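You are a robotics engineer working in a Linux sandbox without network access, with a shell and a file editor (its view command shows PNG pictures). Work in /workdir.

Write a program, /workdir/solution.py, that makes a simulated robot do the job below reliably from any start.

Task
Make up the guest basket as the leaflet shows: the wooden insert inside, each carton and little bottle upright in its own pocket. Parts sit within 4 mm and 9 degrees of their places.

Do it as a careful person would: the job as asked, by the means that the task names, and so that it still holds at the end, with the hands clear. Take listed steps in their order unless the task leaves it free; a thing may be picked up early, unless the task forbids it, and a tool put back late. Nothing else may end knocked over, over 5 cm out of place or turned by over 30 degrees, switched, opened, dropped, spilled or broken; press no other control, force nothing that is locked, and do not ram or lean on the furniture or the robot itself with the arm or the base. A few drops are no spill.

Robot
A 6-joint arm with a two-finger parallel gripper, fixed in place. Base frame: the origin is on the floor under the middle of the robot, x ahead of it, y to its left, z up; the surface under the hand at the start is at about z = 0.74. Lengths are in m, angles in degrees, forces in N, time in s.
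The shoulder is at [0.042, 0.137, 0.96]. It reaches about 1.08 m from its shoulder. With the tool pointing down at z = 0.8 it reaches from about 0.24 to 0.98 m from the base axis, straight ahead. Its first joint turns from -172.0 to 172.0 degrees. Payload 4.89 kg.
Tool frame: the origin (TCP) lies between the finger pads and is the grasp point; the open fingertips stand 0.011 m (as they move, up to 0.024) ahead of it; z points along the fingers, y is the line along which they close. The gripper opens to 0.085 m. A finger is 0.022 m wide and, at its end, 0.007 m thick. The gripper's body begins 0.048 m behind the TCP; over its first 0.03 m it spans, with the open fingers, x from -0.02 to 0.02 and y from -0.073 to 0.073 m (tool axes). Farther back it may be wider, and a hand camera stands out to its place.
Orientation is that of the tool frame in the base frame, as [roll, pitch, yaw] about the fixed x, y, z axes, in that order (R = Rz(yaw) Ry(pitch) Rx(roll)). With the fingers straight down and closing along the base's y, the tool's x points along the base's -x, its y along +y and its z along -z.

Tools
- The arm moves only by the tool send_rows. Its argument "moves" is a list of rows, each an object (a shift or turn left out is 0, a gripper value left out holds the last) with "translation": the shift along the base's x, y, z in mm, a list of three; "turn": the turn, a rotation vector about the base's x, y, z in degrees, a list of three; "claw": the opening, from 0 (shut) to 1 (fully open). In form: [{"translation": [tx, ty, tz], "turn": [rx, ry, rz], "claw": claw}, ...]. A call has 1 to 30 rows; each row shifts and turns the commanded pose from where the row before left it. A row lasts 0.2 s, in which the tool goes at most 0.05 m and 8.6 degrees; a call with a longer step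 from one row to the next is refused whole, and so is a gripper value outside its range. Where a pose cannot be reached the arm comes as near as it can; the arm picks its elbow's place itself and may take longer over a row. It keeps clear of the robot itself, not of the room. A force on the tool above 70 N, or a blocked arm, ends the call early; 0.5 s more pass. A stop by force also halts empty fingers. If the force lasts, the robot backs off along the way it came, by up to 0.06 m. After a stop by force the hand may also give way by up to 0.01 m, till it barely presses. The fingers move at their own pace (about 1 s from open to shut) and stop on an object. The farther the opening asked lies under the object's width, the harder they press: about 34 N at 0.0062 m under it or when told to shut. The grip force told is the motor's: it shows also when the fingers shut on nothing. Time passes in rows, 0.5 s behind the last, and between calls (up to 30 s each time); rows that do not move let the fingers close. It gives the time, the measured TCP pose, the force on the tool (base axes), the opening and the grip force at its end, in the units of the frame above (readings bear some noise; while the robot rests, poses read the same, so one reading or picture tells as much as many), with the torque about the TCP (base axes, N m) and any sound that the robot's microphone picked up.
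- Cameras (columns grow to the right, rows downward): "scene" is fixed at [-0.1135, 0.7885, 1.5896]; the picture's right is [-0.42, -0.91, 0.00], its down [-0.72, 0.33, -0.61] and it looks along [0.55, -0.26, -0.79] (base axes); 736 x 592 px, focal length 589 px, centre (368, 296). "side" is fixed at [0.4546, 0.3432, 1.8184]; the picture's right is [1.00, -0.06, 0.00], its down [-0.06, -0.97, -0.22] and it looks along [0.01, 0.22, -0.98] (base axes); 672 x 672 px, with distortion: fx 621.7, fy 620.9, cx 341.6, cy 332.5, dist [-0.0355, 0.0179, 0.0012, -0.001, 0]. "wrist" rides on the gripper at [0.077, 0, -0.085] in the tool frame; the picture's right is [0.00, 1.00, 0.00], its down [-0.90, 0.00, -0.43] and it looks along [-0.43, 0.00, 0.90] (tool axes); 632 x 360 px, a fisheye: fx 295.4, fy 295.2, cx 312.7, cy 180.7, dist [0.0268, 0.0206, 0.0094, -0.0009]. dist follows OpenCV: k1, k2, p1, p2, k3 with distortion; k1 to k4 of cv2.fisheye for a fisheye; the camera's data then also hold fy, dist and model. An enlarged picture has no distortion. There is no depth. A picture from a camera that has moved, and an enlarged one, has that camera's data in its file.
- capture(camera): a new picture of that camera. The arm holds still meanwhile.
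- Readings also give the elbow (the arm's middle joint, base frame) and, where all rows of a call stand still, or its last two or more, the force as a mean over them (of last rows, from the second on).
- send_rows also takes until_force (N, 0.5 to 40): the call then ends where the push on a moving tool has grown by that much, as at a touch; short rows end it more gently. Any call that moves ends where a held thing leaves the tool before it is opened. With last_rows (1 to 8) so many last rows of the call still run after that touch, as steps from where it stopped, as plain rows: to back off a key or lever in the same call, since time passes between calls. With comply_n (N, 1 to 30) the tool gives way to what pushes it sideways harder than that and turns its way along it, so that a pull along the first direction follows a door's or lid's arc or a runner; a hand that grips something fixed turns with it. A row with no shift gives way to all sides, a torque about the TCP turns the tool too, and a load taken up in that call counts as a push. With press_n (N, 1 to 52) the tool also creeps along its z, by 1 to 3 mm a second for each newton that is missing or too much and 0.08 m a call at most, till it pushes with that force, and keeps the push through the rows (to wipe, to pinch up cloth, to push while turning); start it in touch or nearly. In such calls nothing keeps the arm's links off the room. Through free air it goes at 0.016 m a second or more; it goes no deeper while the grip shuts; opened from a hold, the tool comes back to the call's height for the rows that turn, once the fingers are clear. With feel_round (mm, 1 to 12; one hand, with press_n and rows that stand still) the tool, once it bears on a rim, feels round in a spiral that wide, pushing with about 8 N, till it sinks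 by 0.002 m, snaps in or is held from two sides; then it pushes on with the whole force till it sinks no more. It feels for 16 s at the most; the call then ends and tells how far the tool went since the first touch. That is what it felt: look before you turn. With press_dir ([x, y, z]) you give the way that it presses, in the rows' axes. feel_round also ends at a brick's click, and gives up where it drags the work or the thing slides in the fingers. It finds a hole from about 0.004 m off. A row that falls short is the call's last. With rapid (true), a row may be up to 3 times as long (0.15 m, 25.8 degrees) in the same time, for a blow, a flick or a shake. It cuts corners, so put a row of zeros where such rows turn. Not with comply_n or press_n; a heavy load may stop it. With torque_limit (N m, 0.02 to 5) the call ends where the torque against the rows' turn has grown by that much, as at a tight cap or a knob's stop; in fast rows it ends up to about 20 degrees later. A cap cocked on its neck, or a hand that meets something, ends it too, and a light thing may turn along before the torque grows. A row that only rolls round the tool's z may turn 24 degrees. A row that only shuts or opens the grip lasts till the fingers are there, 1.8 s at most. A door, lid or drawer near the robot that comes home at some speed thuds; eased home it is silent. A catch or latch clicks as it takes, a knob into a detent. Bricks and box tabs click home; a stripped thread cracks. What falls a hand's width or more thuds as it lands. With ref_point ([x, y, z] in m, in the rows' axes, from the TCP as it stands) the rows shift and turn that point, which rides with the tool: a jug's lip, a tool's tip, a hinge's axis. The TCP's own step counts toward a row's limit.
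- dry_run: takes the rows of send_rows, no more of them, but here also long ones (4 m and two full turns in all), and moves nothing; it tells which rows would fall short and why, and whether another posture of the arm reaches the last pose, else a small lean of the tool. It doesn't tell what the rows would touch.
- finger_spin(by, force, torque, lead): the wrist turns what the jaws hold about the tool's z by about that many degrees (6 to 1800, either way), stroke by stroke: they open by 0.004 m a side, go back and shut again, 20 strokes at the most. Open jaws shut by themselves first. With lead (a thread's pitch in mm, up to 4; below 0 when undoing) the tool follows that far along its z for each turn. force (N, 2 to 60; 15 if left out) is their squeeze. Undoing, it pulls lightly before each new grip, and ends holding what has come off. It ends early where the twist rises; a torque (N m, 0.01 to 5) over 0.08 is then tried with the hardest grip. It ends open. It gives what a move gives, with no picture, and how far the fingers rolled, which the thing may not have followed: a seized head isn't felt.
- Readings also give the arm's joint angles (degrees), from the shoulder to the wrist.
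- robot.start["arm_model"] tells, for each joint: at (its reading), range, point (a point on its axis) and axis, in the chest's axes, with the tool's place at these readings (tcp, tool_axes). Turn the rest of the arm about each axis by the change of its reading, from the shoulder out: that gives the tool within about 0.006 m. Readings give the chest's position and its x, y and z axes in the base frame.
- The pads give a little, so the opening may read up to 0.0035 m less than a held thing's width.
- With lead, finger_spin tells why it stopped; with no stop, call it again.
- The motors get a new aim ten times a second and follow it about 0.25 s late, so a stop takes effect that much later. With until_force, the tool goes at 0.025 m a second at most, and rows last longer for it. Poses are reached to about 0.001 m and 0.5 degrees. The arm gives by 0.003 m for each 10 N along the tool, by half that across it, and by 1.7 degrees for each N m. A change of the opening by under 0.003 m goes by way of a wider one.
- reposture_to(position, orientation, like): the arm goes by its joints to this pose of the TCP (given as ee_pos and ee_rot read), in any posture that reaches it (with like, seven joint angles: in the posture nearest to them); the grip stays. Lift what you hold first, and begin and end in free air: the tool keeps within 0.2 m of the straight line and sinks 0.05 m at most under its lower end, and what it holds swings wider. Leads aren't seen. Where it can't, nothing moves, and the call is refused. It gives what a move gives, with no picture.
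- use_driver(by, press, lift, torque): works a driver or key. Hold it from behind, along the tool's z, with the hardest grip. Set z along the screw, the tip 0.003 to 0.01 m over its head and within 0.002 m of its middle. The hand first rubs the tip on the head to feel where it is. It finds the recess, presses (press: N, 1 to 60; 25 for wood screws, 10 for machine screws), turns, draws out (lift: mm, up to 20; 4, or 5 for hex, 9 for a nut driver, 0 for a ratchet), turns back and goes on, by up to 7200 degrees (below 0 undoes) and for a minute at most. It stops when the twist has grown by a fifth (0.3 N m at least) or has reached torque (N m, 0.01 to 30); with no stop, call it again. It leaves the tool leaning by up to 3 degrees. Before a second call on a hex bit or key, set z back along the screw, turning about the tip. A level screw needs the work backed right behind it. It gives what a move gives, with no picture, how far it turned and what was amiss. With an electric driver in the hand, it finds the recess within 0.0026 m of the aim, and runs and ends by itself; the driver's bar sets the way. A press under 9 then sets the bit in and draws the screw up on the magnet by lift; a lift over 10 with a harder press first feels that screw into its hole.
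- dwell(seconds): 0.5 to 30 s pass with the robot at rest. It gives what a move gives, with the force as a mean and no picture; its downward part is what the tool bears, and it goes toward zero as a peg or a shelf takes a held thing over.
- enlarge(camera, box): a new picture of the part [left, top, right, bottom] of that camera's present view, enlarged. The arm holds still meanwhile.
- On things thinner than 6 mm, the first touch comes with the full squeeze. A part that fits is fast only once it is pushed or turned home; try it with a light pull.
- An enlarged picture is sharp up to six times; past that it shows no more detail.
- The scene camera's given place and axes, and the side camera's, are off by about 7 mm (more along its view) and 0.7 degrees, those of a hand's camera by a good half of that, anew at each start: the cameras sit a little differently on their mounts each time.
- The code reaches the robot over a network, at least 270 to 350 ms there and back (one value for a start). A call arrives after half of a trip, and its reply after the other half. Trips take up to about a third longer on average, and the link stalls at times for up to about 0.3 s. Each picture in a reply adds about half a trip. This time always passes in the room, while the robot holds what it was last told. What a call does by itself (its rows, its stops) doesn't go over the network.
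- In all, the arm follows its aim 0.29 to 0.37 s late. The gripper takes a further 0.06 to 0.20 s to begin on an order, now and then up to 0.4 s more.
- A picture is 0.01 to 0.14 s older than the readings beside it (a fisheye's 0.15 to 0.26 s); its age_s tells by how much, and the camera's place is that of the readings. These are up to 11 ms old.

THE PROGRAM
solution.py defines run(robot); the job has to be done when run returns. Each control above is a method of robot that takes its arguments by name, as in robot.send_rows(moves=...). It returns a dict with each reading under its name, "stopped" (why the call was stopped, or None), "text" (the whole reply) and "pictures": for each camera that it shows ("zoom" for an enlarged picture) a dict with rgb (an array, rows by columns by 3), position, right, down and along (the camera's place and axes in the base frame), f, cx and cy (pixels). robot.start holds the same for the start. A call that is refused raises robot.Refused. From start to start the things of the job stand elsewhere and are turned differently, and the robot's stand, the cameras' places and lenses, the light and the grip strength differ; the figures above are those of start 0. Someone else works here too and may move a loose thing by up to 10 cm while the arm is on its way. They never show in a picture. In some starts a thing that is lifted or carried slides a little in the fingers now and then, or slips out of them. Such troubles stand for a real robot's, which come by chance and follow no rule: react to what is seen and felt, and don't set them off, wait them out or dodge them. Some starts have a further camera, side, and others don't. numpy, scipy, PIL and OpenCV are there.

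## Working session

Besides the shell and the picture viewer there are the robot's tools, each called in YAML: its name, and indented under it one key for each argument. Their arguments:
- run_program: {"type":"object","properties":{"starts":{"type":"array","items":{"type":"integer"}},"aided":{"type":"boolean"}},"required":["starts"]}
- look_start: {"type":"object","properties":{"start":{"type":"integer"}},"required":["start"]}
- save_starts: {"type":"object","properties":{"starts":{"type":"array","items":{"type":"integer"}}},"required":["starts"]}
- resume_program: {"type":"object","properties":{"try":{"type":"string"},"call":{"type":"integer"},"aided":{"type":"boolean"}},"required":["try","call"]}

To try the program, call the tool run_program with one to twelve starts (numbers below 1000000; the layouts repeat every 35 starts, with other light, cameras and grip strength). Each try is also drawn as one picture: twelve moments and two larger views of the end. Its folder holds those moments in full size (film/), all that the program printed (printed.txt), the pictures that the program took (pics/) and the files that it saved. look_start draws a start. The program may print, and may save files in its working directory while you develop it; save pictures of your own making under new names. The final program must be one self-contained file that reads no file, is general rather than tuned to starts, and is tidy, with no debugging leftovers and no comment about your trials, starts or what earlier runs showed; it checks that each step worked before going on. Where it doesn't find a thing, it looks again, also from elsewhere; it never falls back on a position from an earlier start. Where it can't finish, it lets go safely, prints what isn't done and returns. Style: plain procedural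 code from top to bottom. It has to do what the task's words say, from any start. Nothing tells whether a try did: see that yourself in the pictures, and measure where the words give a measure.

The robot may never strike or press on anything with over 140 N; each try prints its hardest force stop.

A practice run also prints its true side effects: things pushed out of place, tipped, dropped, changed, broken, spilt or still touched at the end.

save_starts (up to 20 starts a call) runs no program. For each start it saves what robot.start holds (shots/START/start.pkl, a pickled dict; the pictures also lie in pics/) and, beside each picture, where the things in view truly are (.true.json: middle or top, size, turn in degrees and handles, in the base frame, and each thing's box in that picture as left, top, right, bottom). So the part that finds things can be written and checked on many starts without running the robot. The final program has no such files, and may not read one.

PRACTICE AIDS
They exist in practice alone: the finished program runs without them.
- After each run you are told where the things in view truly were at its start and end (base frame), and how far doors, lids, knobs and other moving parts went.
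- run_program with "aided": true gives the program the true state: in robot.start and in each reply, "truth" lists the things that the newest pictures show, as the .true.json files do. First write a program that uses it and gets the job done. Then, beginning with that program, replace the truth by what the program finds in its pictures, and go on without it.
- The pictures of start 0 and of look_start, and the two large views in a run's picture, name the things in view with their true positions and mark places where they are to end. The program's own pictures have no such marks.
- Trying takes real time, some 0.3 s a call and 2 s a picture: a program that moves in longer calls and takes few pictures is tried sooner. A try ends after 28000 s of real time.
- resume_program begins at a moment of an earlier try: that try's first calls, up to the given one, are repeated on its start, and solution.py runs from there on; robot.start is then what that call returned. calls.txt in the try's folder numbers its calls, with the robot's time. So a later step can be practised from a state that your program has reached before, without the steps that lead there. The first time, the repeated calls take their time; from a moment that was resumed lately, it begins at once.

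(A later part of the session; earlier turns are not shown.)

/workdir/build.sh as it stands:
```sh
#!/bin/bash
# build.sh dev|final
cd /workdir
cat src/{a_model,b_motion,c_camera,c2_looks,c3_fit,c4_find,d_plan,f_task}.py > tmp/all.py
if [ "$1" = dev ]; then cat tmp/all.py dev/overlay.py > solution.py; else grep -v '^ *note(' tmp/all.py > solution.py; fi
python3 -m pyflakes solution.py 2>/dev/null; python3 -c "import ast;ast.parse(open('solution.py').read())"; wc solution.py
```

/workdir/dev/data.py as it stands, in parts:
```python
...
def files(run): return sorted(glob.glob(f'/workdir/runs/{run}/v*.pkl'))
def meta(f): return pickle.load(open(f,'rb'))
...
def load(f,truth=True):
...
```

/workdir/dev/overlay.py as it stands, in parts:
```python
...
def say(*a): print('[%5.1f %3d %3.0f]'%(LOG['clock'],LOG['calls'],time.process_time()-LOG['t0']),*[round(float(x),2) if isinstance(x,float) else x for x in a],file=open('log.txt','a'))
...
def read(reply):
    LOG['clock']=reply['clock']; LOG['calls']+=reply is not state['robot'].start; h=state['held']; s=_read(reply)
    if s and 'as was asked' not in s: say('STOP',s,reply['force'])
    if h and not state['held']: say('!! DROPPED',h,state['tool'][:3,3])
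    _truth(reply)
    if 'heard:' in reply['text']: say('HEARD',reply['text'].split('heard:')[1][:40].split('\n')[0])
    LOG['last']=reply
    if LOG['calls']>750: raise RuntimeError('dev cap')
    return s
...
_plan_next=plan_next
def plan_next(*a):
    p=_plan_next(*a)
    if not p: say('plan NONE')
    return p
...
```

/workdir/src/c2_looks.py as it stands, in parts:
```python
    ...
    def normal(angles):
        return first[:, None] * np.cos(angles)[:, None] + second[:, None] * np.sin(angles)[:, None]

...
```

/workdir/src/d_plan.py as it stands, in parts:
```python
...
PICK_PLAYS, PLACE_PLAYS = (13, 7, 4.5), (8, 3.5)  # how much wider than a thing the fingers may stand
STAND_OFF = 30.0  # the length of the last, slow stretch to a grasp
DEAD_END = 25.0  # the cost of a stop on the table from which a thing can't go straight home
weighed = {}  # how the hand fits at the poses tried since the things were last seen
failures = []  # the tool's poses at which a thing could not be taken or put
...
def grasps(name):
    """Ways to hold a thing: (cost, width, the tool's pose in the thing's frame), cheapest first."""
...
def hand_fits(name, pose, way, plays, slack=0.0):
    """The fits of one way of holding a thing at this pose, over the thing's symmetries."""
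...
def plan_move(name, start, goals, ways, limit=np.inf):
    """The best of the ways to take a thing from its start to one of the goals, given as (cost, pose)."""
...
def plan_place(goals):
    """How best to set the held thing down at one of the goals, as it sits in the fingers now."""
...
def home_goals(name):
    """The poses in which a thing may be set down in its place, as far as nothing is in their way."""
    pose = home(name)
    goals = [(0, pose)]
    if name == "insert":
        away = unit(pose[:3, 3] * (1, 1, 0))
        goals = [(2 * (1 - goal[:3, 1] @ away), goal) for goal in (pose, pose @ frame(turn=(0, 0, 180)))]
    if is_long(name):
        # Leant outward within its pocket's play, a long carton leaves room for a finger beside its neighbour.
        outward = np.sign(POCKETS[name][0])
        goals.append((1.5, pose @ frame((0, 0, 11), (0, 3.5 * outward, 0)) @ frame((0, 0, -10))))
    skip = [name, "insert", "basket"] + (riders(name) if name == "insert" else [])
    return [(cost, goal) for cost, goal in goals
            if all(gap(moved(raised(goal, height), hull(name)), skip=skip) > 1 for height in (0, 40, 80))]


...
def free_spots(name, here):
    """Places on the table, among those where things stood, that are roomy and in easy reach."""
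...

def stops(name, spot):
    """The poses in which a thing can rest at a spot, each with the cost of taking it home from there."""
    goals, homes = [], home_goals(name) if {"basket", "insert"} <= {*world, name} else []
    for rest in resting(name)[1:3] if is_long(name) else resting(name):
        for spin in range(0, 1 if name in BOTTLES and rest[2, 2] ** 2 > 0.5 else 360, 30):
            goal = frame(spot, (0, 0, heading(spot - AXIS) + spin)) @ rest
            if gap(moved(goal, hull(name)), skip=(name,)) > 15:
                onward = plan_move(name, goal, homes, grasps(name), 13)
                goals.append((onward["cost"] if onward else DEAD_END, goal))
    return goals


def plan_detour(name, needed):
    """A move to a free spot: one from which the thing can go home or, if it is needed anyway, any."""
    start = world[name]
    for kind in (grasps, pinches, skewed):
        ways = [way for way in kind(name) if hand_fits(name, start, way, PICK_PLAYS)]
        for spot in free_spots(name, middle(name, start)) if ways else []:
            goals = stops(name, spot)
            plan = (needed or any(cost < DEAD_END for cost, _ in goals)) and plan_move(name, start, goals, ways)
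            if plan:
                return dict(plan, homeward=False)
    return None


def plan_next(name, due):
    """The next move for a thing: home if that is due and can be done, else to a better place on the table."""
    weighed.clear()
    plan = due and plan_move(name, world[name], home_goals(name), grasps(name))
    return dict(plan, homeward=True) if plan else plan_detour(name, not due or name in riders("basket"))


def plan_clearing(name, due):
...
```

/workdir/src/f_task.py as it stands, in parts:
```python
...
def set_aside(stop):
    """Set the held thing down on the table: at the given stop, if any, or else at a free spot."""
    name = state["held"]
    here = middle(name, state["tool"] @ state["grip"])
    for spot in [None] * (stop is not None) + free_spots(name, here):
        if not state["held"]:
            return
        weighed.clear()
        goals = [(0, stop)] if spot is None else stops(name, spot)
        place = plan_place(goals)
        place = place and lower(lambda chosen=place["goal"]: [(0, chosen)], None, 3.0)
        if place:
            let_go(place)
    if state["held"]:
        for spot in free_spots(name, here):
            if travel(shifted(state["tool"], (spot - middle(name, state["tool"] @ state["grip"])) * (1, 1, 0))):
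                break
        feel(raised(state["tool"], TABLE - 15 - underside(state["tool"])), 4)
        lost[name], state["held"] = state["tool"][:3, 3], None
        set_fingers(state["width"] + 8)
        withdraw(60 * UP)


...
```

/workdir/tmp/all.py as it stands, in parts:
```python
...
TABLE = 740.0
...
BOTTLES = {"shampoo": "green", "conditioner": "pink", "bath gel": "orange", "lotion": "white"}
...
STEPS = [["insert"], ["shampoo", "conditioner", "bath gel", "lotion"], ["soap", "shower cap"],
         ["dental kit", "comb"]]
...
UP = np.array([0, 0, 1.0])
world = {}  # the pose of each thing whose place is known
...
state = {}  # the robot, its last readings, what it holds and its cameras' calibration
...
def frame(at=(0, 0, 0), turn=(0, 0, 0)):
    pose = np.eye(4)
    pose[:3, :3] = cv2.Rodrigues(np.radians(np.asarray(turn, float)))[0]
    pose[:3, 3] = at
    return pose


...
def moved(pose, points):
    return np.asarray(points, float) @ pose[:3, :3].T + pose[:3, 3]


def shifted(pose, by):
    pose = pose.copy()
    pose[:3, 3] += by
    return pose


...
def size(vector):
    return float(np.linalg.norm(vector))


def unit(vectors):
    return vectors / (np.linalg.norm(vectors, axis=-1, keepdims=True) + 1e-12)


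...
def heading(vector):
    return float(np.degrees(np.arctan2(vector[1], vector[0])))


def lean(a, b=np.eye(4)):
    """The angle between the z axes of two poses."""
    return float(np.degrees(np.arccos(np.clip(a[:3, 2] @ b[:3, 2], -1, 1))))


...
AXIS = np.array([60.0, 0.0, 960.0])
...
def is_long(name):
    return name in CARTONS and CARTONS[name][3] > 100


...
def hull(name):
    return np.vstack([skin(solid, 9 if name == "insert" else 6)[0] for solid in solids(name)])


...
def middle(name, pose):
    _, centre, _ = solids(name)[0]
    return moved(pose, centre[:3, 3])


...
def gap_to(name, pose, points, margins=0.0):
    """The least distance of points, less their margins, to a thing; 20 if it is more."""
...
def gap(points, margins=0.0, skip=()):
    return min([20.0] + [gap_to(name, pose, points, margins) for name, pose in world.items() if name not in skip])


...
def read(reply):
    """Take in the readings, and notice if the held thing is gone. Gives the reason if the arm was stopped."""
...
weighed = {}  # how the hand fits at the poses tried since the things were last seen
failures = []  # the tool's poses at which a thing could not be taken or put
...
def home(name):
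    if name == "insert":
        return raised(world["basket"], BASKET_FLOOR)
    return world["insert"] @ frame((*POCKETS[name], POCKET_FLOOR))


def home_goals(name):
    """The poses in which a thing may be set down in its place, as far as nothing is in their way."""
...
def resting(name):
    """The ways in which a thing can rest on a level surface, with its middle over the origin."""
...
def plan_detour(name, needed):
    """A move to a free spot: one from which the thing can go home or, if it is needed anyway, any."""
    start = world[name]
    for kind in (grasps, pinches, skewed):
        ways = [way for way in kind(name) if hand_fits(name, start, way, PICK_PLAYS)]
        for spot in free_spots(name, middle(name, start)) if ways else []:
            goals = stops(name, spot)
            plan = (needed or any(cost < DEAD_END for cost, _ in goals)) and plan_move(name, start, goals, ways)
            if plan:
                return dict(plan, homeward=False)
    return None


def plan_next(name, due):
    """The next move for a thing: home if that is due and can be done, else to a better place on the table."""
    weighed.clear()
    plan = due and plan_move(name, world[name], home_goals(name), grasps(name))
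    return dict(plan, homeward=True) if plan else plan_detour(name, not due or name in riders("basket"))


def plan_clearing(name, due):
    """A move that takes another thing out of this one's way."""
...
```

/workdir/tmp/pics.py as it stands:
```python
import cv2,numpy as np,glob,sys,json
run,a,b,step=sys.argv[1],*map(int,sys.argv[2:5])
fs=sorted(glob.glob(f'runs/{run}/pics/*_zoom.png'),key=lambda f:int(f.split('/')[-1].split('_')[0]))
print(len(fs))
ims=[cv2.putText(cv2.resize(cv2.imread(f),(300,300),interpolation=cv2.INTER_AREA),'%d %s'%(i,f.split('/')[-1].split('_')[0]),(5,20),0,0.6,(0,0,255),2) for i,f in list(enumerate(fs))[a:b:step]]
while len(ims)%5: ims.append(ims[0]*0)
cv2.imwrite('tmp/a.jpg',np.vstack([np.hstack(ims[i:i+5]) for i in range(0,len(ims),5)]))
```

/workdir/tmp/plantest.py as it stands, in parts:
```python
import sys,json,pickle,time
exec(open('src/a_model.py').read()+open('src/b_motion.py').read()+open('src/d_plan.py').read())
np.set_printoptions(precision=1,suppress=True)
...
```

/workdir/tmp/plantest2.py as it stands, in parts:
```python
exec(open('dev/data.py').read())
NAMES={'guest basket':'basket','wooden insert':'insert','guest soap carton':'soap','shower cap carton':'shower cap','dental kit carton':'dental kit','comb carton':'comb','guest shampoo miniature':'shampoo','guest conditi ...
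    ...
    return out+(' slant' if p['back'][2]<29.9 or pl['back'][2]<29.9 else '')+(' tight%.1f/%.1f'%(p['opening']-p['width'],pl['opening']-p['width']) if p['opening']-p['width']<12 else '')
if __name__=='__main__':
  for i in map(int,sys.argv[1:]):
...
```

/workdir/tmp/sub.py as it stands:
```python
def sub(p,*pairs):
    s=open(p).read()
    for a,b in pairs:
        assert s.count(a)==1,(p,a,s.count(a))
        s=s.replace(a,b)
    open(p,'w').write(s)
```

View /workdir/tmp/a.jpg

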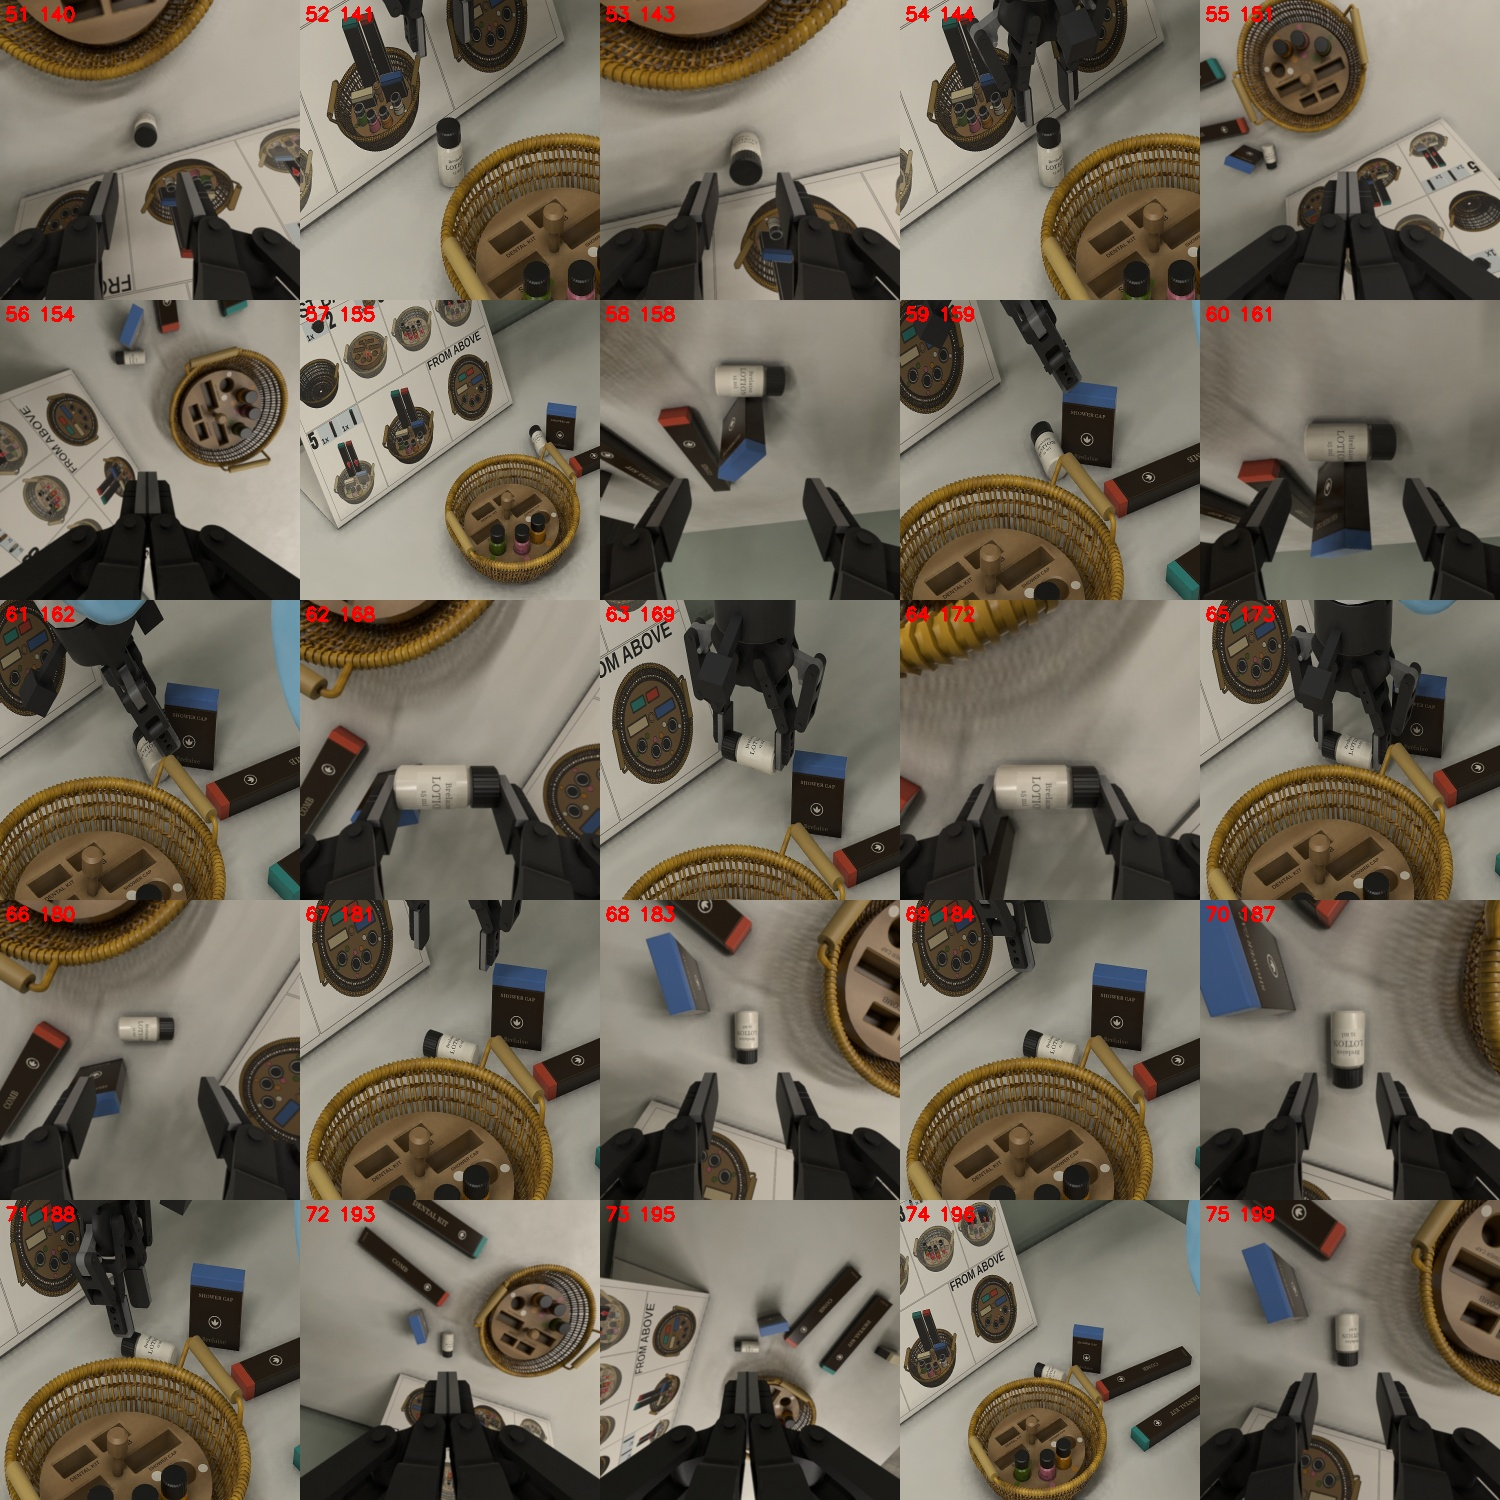

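```bash
cd /workdir && python3 tmp/pics.py 030_start1021 75 100 1
```

```text
179
```

View /workdir/tmp/a.jpg

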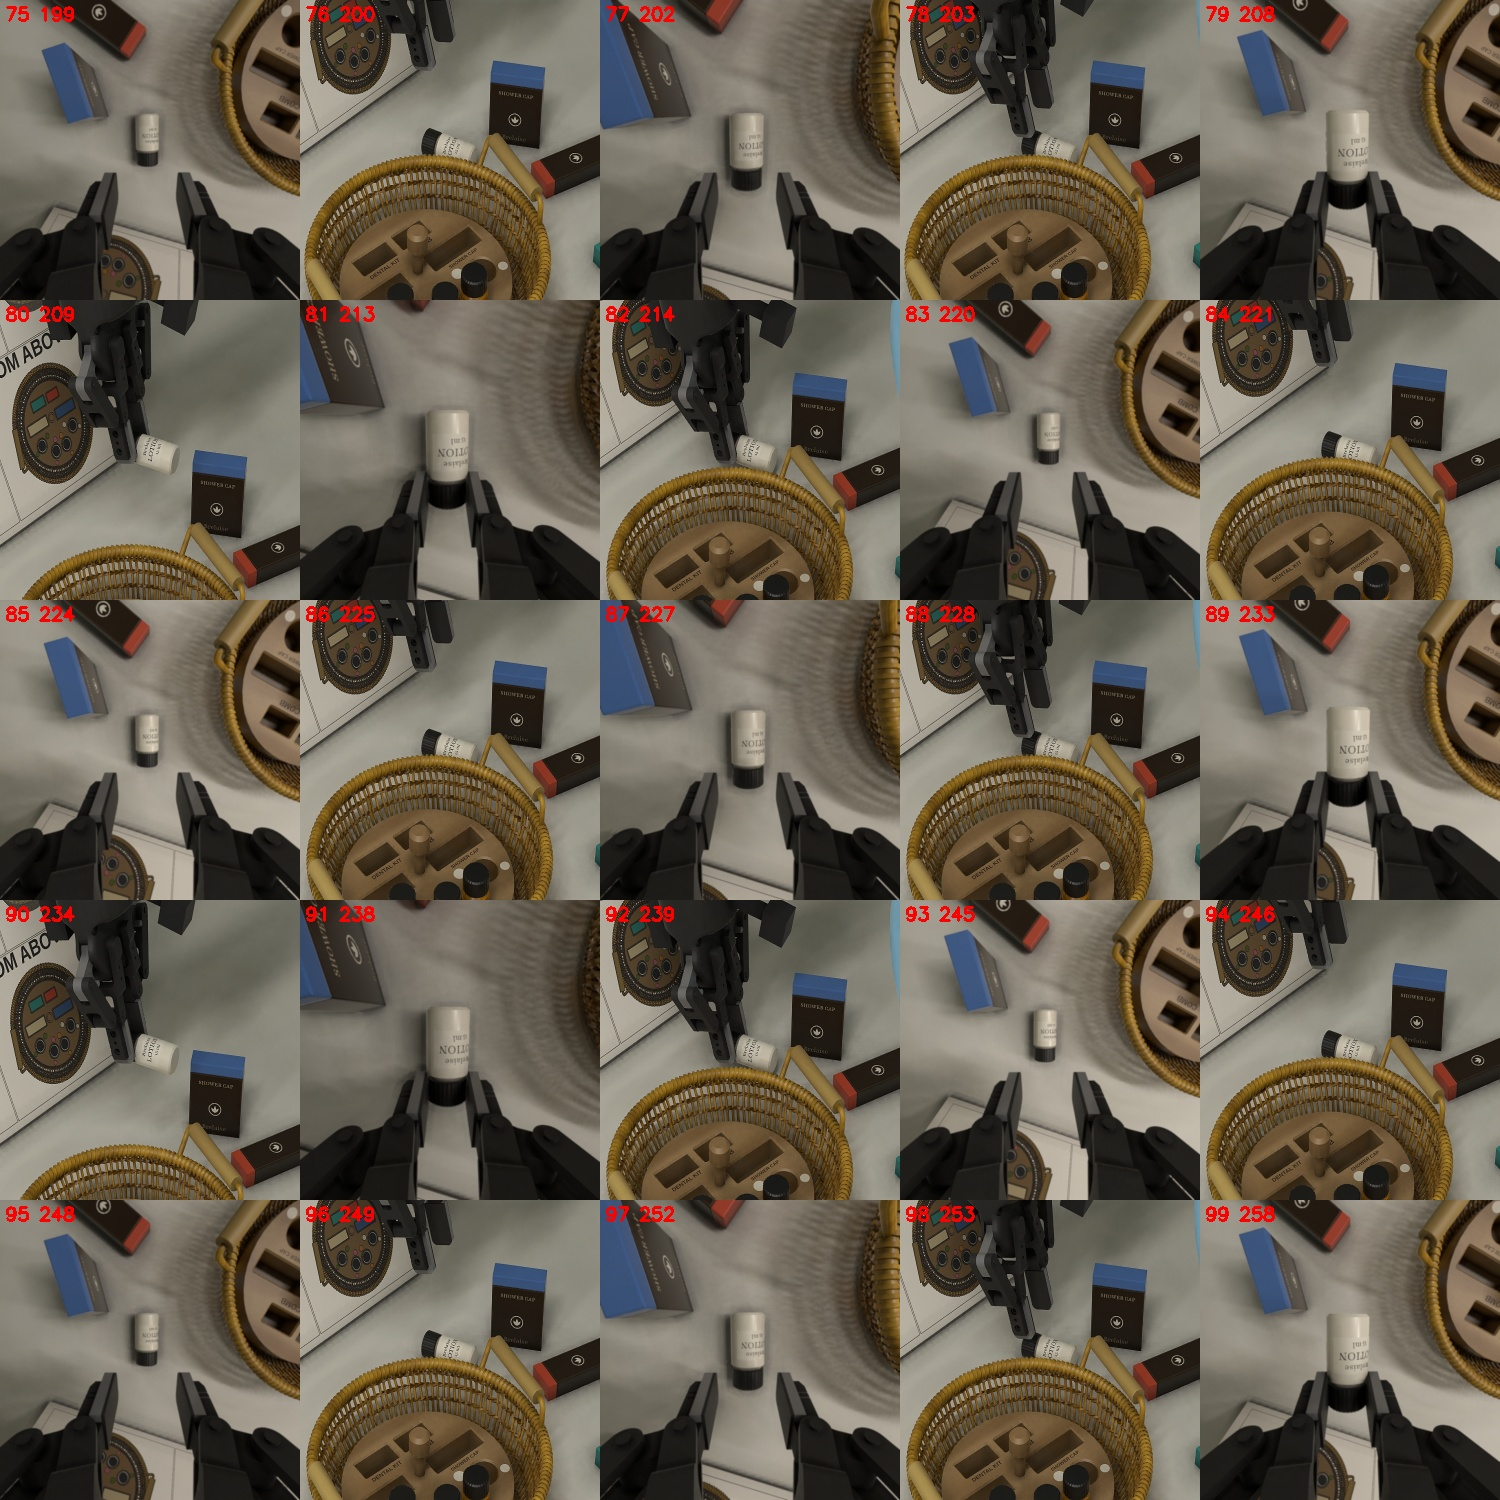

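```bash
cd /workdir && export OMP_NUM_THREADS=1 OPENBLAS_NUM_THREADS=1 && cat > tmp/mkworlds.py <<'E'
exec(open('dev/data.py').read())
W={}
for r in sorted(glob.glob('runs/02[0-7]_*')):
    run=os.path.basename(r); lay=int(run.split('start')[1])%35
    for f in files(run):
        d=meta(f)
        if d['ground'] and len(d['world'])==11 and 'take' in d['tag']:
            W[lay]=(d['world'],d['ground']); break
print(len(W),sorted(W)); pickle.dump(W,open('tmp/worlds.pkl','wb'))
E
python3 tmp/mkworlds.py
cat > tmp/plansim.py <<'E'
exec(open('dev/data.py').read())
W=pickle.load(open('tmp/worlds.pkl','rb')); ORDER=sum(STEPS,[])
def setup(seed):
    rng=np.random.default_rng(seed); lay=sorted(W)[seed%len(W)]
    world.clear(); world.update(W[lay][0]); state.update(ground=W[lay][1],held=None); failures.clear(); weighed.clear()
    if 'stopped_at' in globals(): stopped_at.clear()
    name=ORDER[rng.integers(1,9)]
    for n in ORDER[:ORDER.index(name)]:
        world[n]=min(home_goals(n),key=lambda g:g[0])[1] if n=='insert' else home(n)
    a=middle(name,world.pop(name)); b=world['basket'][:3,3]
    while True:
        p=a+(b-a)*rng.uniform(0,1)+rng.normal(size=3)*50; p[2]=TABLE
        R=resting(name); rest=R[1] if name in BOTTLES or is_long(name) or rng.random()<.7 else R[rng.integers(len(R))]
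        pose=frame(p,(0,0,rng.uniform(0,360)))@rest
        if gap(moved(pose,hull(name)))<1 or size((p-b)[:2])<105: continue
        way=unit(np.cross(pose[:3,2],UP))*rng.choice([-1,1])
        if name in BOTTLES:
            for _ in range(rng.integers(0,100)):
                if gap(moved(shifted(pose,way*2),hull(name)))<.3: break
                pose=shifted(pose,way*2)
        world[name]=pose
        if size((p-AXIS)[:2])<980: return name,lay,rng
def play(name,rng):
    out=[]
    for k in range(6):
        t=time.process_time(); plan=plan_next(name,True) or plan_clearing(name,True); t=time.process_time()-t
        if not plan: return out+['NONE(%.0fs)'%t],False
        n=plan['name']
        if plan['homeward']: return out+['home(%.0fs)'%t],True
        out.append('%s%dmm/%d>%d(%.0fs)'%('' if n==name else n+':',size(middle(n,world[n])-middle(n,plan['goal'])),lean(world[n]),lean(plan['goal']),t))
        c=plan['goal'][:3,3]
        world[n]=frame(c+np.r_[rng.normal(size=2)*.7,0],(0,0,rng.normal()))@frame(-c)@plan['goal']
    return out,False
if __name__=='__main__':
    for seed in eval(sys.argv[1]):
        name,lay,rng=setup(seed); p=middle(name,world[name]); g=gap(moved(world[name],hull(name)),skip=(name,))
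        out,ok=play(name,rng)
        print(seed,'OK ' if ok else 'BAD',lay,name,'r%d gap%d'%(size((p-AXIS)[:2]),g),*out,flush=True)
E
(timeout 560 python3 -u tmp/plansim.py "range(0,400,2)" > tmp/ps_a.txt 2>&1 & timeout 560 python3 -u tmp/plansim.py "range(1,400,2)" > tmp/ps_b.txt 2>&1; wait); cat tmp/ps_a.txt tmp/ps_b.txt | wc -l;  cat tmp/ps_a.txt tmp/ps_b.txt | awk '/BAD/||NF>9' | cut -c1-170
```

```text
35 [0, 1, 2, 3, 4, 5, 6, 7, 8, 9, 10, 11, 12, 13, 14, 15, 16, 17, 18, 19, 20, 21, 22, 23, 24, 25, 26, 27, 28, 29, 30, 31, 32, 33, 34]
114
70 BAD 0 shower cap r821 gap20 92mm/90>90(3s) 0mm/90>90(3s) 1mm/90>90(3s) 1mm/90>90(3s) 0mm/90>90(3s) 0mm/90>90(3s)
84 OK  14 shower cap r799 gap16 58mm/90>90(5s) 51mm/90>0(5s) home(0s)
90 OK  20 shower cap r462 gap3 315mm/90>180(9s) 9mm/180>90(9s) home(2s)
104 OK  34 shower cap r685 gap14 167mm/90>90(9s) 27mm/90>0(8s) home(1s)
106 BAD 1 soap r778 gap20 19mm/90>90(8s) 0mm/90>90(8s) 1mm/90>90(8s) 0mm/90>90(8s) 0mm/90>90(8s) 0mm/90>90(8s)
126 OK  21 bath gel r848 gap20 245mm/90>90(5s) 15mm/90>0(4s) home(0s)
138 BAD 33 shower cap r938 gap20 273mm/90>90(6s) 1mm/90>90(6s) 0mm/90>90(6s) 1mm/90>90(6s) 0mm/90>90(6s) 1mm/90>90(6s)
5 OK  5 shower cap r973 gap2 406mm/90>179(7s) 9mm/179>90(7s) home(2s)
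17 BAD 17 shower cap r815 gap20 11mm/90>90(8s) 0mm/90>90(8s) 1mm/90>90(8s) 2mm/90>90(8s) 1mm/90>90(8s) 0mm/90>90(8s)
19 BAD 19 soap r799 gap9 49mm/90>90(5s) 1mm/90>90(5s) 0mm/90>90(5s) 1mm/90>90(5s) 0mm/90>90(5s) 1mm/90>90(5s)
37 BAD 2 conditioner r852 gap0 NONE(47s)
41 BAD 6 shower cap r790 gap20 13mm/90>90(11s) 1mm/90>90(10s) 0mm/90>90(10s) 0mm/90>90(10s) 1mm/90>90(10s) 1mm/90>90(10s)
```

```bash
cd /workdir && export OMP_NUM_THREADS=1 OPENBLAS_NUM_THREADS=1 && grep -n "def stops" -A32 src/d_plan.py | grep -n "note" ; python3 - <<'E'
s=open('src/d_plan.py').read()
a=s.index('def stops(name, spot):'); b=s.index('def plan_next(')
s=s[:a]+'''def stops(name, spot):
    """The poses in which a thing can rest at a spot."""
    poses = [frame(spot, (0, 0, heading(spot - AXIS) + spin)) @ rest
             for rest in (resting(name)[1:3] if is_long(name) else resting(name))
             for spin in range(0, 1 if name in BOTTLES and rest[2, 2] ** 2 > 0.5 else 360, 30)]
    return [pose for pose in poses if gap(moved(pose, hull(name)), skip=(name,)) > 15]


def leading_to(name, goals, poses):
    """Those poses from which one fair move takes a thing to one of the goals, each with the whole cost."""
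    limit = min([cost for cost, _ in goals], default=0) + FAIR_MOVE
    plans = [plan_move(name, pose, goals, grasps(name), limit) for pose in poses]
    return [(plan["cost"], pose) for plan, pose in zip(plans, poses) if plan]


def plan_detour(name, needed):
    """A move to a free spot from which the thing can go home, at once or by one more stop; if needed, to any."""
    start, homes, anyhow = world[name], home_goals(name), None
    spots = free_spots(name, middle(name, start))
    for kind in (grasps, pinches, skewed):
        ways = [way for way in kind(name) if hand_fits(name, start, way, PICK_PLAYS)]
        for twice, spot in product((False, True), spots if ways else []):
            poses = [pose for pose in stops(name, spot) if plan_move(name, start, [(0, pose)], ways)]
            onward = leading_to(name, homes, stops(name, spot)) if twice and poses else homes
            plan = plan_move(name, start, leading_to(name, onward, poses), ways)
            if plan:
                return dict(plan, homeward=False)
            anyhow = anyhow or plan_move(name, start, [(0, pose) for pose in poses], ways)
    return dict(anyhow, homeward=False) if needed and anyhow else None


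'''+s[b:]
s=s.replace('''DEAD_END = 25.0  # the cost of a stop on the table from which a thing can't go straight home
''','''FAIR_MOVE = 13.0  # a move that costs more is too awkward to count on beforehand
''')
s=s.replace('''    """The poses in which a thing may be set down in its place, as far as nothing is in their way."""
    pose = home(name)
''','''    """The poses in which a thing may be set down in its place, as far as nothing is in their way."""
    if not {"basket", "insert"} <= {*world, name}:
        return []
    pose = home(name)
''')
open('src/d_plan.py','w').write(s)
exec(open('tmp/sub.py').read())
sub('src/f_task.py',('''        goals = [(0, stop)] if spot is None else stops(name, spot)
        place = plan_place(goals)
''','''        poses = [stop] if spot is None else stops(name, spot)
        place = plan_place(leading_to(name, home_goals(name), poses) + [(2 * FAIR_MOVE, pose) for pose in poses])
'''))
E
grep -n DEAD_END src/*.py dev/overlay.py
(timeout 570 python3 -u tmp/plansim.py "[70,84,90,104,106,126,138]+list(range(140,400,2))" > tmp/ps_a.txt 2>&1 & timeout 570 python3 -u tmp/plansim.py "[5,17,19,37,41]+list(range(141,400,2))" > tmp/ps_b.txt 2>&1; wait); cat tmp/ps_a.txt tmp/ps_b.txt | wc -l;  cat tmp/ps_a.txt tmp/ps_b.txt | awk '/BAD/||NF>9||$1<140||/\([2-9][0-9]s/' | cut -c1-170
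```

```text
70
70 OK  0 shower cap r821 gap20 92mm/90>90(24s) 27mm/90>0(3s) home(0s)
84 OK  14 shower cap r799 gap16 58mm/90>90(39s) 51mm/90>0(5s) home(0s)
90 OK  20 shower cap r462 gap3 314mm/90>90(54s) 27mm/90>0(8s) home(1s)
104 OK  34 shower cap r685 gap14 167mm/90>90(35s) 27mm/90>0(7s) home(1s)
106 OK  1 soap r778 gap20 19mm/90>90(33s) 17mm/90>0(7s) home(2s)
126 OK  21 bath gel r848 gap20 245mm/90>90(5s) 15mm/90>0(5s) home(0s)
138 OK  33 shower cap r938 gap20 273mm/90>90(26s) 27mm/90>0(5s) home(1s)
150 OK  10 soap r770 gap19 207mm/90>90(52s) 17mm/90>0(5s) home(1s)
160 OK  20 shampoo r589 gap0 conditioner:105mm/0>0(22s) 178mm/90>90(8s) home(2s)
162 OK  22 soap r824 gap20 169mm/90>90(71s) 17mm/90>0(9s) home(3s)
5 OK  5 shower cap r973 gap2 405mm/90>90(33s) 27mm/90>0(5s) home(1s)
17 OK  17 shower cap r815 gap20 11mm/90>90(32s) 27mm/90>0(6s) home(1s)
19 OK  19 soap r799 gap9 49mm/90>90(43s) 17mm/90>0(4s) home(1s)
37 BAD 2 conditioner r852 gap0 NONE(41s)
41 OK  6 shower cap r790 gap20 13mm/90>90(50s) 27mm/90>0(7s) home(1s)
161 BAD 21 comb r890 gap4 NONE(10s)
205 OK  30 soap r607 gap20 94mm/90>90(37s) 17mm/90>0(7s) home(3s)
217 OK  7 shower cap r842 gap3 160mm/90>90(30s) 27mm/90>0(7s) home(1s)
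```

```bash
cd /workdir && export OMP_NUM_THREADS=1 OPENBLAS_NUM_THREADS=1 && cat > tmp/nogrip.py <<'E'
exec(open('tmp/plansim.py').read().split("if __name__")[0])
for seed in eval(sys.argv[1]):
    name,lay,rng=setup(seed); start=world[name]; res=[]
    for kind in (grasps,pinches,skewed):
        n=0
        for way in kind(name):
            n+=bool(hand_fits(name,start,way,PICK_PLAYS))
            if n>=3: break
        res.append(n)
        if n>=3: break
    p=middle(name,start); pts=moved(start,hull(name)); near=min((gap_to(o,q,pts),o) for o,q in world.items() if o!=name)
    print(seed,'NO ' if not sum(res) else 'few' if max(res)<3 else 'ok ',lay,name,'r%d'%size((p-AXIS)[:2]),'%.1f %s'%near,res,flush=True)
E
(timeout 400 python3 -u tmp/nogrip.py "range(0,4000,2)" > tmp/ng_a.txt 2>&1 & timeout 400 python3 -u tmp/nogrip.py "range(1,4000,2)" > tmp/ng_b.txt 2>&1; wait); cat tmp/ng_?.txt | wc -l; cat tmp/ng_?.txt | grep -c few;  cat tmp/ng_?.txt | grep -c NO; cat tmp/ng_?.txt | grep NO | awk '{print $(NF-3)}' | sort | uniq -c;  cat tmp/ng_?.txt | grep NO | head -40
```

```text
4000
70
53
     42 basket
      2 cap
      1 conditioner
      2 gel
      4 leaflet
      1 lotion
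      1 soap
160 NO  20 shampoo r589 0.8 basket [0, 0, 0]
180 NO  5 conditioner r829 1.6 basket [0, 0, 0]
200 NO  25 shampoo r565 0.5 shower cap [0, 0, 0]
366 NO  16 shampoo r814 1.2 basket [0, 0, 0]
704 NO  4 shower cap r732 5.1 basket [0, 0, 0]
772 NO  2 shampoo r828 1.9 basket [0, 0, 0]
786 NO  16 bath gel r726 1.8 basket [0, 0, 0]
1034 NO  19 soap r961 20.0 basket [0, 0, 0]
1274 NO  14 conditioner r511 0.3 bath gel [0, 0, 0]
1350 NO  20 bath gel r499 0.9 basket [0, 0, 0]
1416 NO  16 shampoo r708 1.7 bath gel [0, 0, 0]
1428 NO  28 soap r796 9.2 basket [0, 0, 0]
1468 NO  33 shower cap r886 4.1 basket [0, 0, 0]
1530 NO  25 shampoo r612 1.8 basket [0, 0, 0]
1572 NO  32 conditioner r670 1.1 basket [0, 0, 0]
1678 NO  33 shampoo r712 6.6 basket [0, 0, 0]
1824 NO  4 soap r689 15.0 basket [0, 0, 0]
1840 NO  20 bath gel r494 1.3 basket [0, 0, 0]
2000 NO  5 conditioner r983 1.2 leaflet [0, 0, 0]
2046 NO  16 bath gel r750 0.6 basket [0, 0, 0]
2130 NO  30 shampoo r972 2.0 leaflet [0, 0, 0]
2212 NO  7 shampoo r614 0.4 basket [0, 0, 0]
2366 NO  21 conditioner r888 0.7 basket [0, 0, 0]
2662 NO  2 shampoo r843 0.9 basket [0, 0, 0]
2666 NO  6 lotion r886 1.5 leaflet [0, 0, 0]
2852 NO  17 conditioner r768 1.2 basket [0, 0, 0]
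2892 NO  22 conditioner r581 1.5 basket [0, 0, 0]
2972 NO  32 bath gel r602 0.3 soap [0, 0, 0]
3214 NO  29 conditioner r597 1.2 lotion [0, 0, 0]
3350 NO  25 conditioner r624 1.3 basket [0, 0, 0]
3474 NO  9 bath gel r1111 20.0 basket [0, 0, 0]
3548 NO  13 lotion r790 1.1 basket [0, 0, 0]
3638 NO  33 comb r912 20.0 basket [0, 0, 0]
3980 NO  25 conditioner r616 0.9 basket [0, 0, 0]
3992 NO  2 lotion r1071 20.0 basket [0, 0, 0]
69 NO  34 shampoo r670 1.0 basket [0, 0, 0]
161 NO  21 comb r890 4.7 basket [0, 0, 0]
725 NO  25 shampoo r623 2.1 basket [0, 0, 0]
1215 NO  25 conditioner r625 1.5 basket [0, 0, 0]
1285 NO  25 shampoo r543 0.4 conditioner [0, 0, 0]
```

```bash
cd /workdir && cat > dev/drops.py <<'E'
_send=send
DR={'rng':np.random.default_rng(int(time.time()*1000)%2**31+os.getpid()),'n':{}}
def send(rows,**options):
    h=state['held']; st=[f.function for f in _inspect.stack()[1:6]]
    if h and not options and len(rows)>6 and 'travel' in st and DR['n'].get(h,0)<1 and DR['rng'].random()<0.55:
        DR['n'][h]=DR['n'].get(h,0)+1
        k=int(DR['rng'].integers(1,len(rows)-1)); w=min(1,(state['opening']+12)/85)
        _send(rows[:k]+[dict(r,claw=w) for r in rows[k:k+3]])
        say('!! INJECT',h,k,len(rows))
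        _send([{'claw':0}])
        return 'left the tool'
    return _send(rows,**options)
E
sed -i "s/LOG\['calls'\]>750/LOG['calls']>1100/" dev/overlay.py; ./build.sh dev && cat dev/drops.py >> solution.py
```

```text
 1840 11333 89235 solution.py
```

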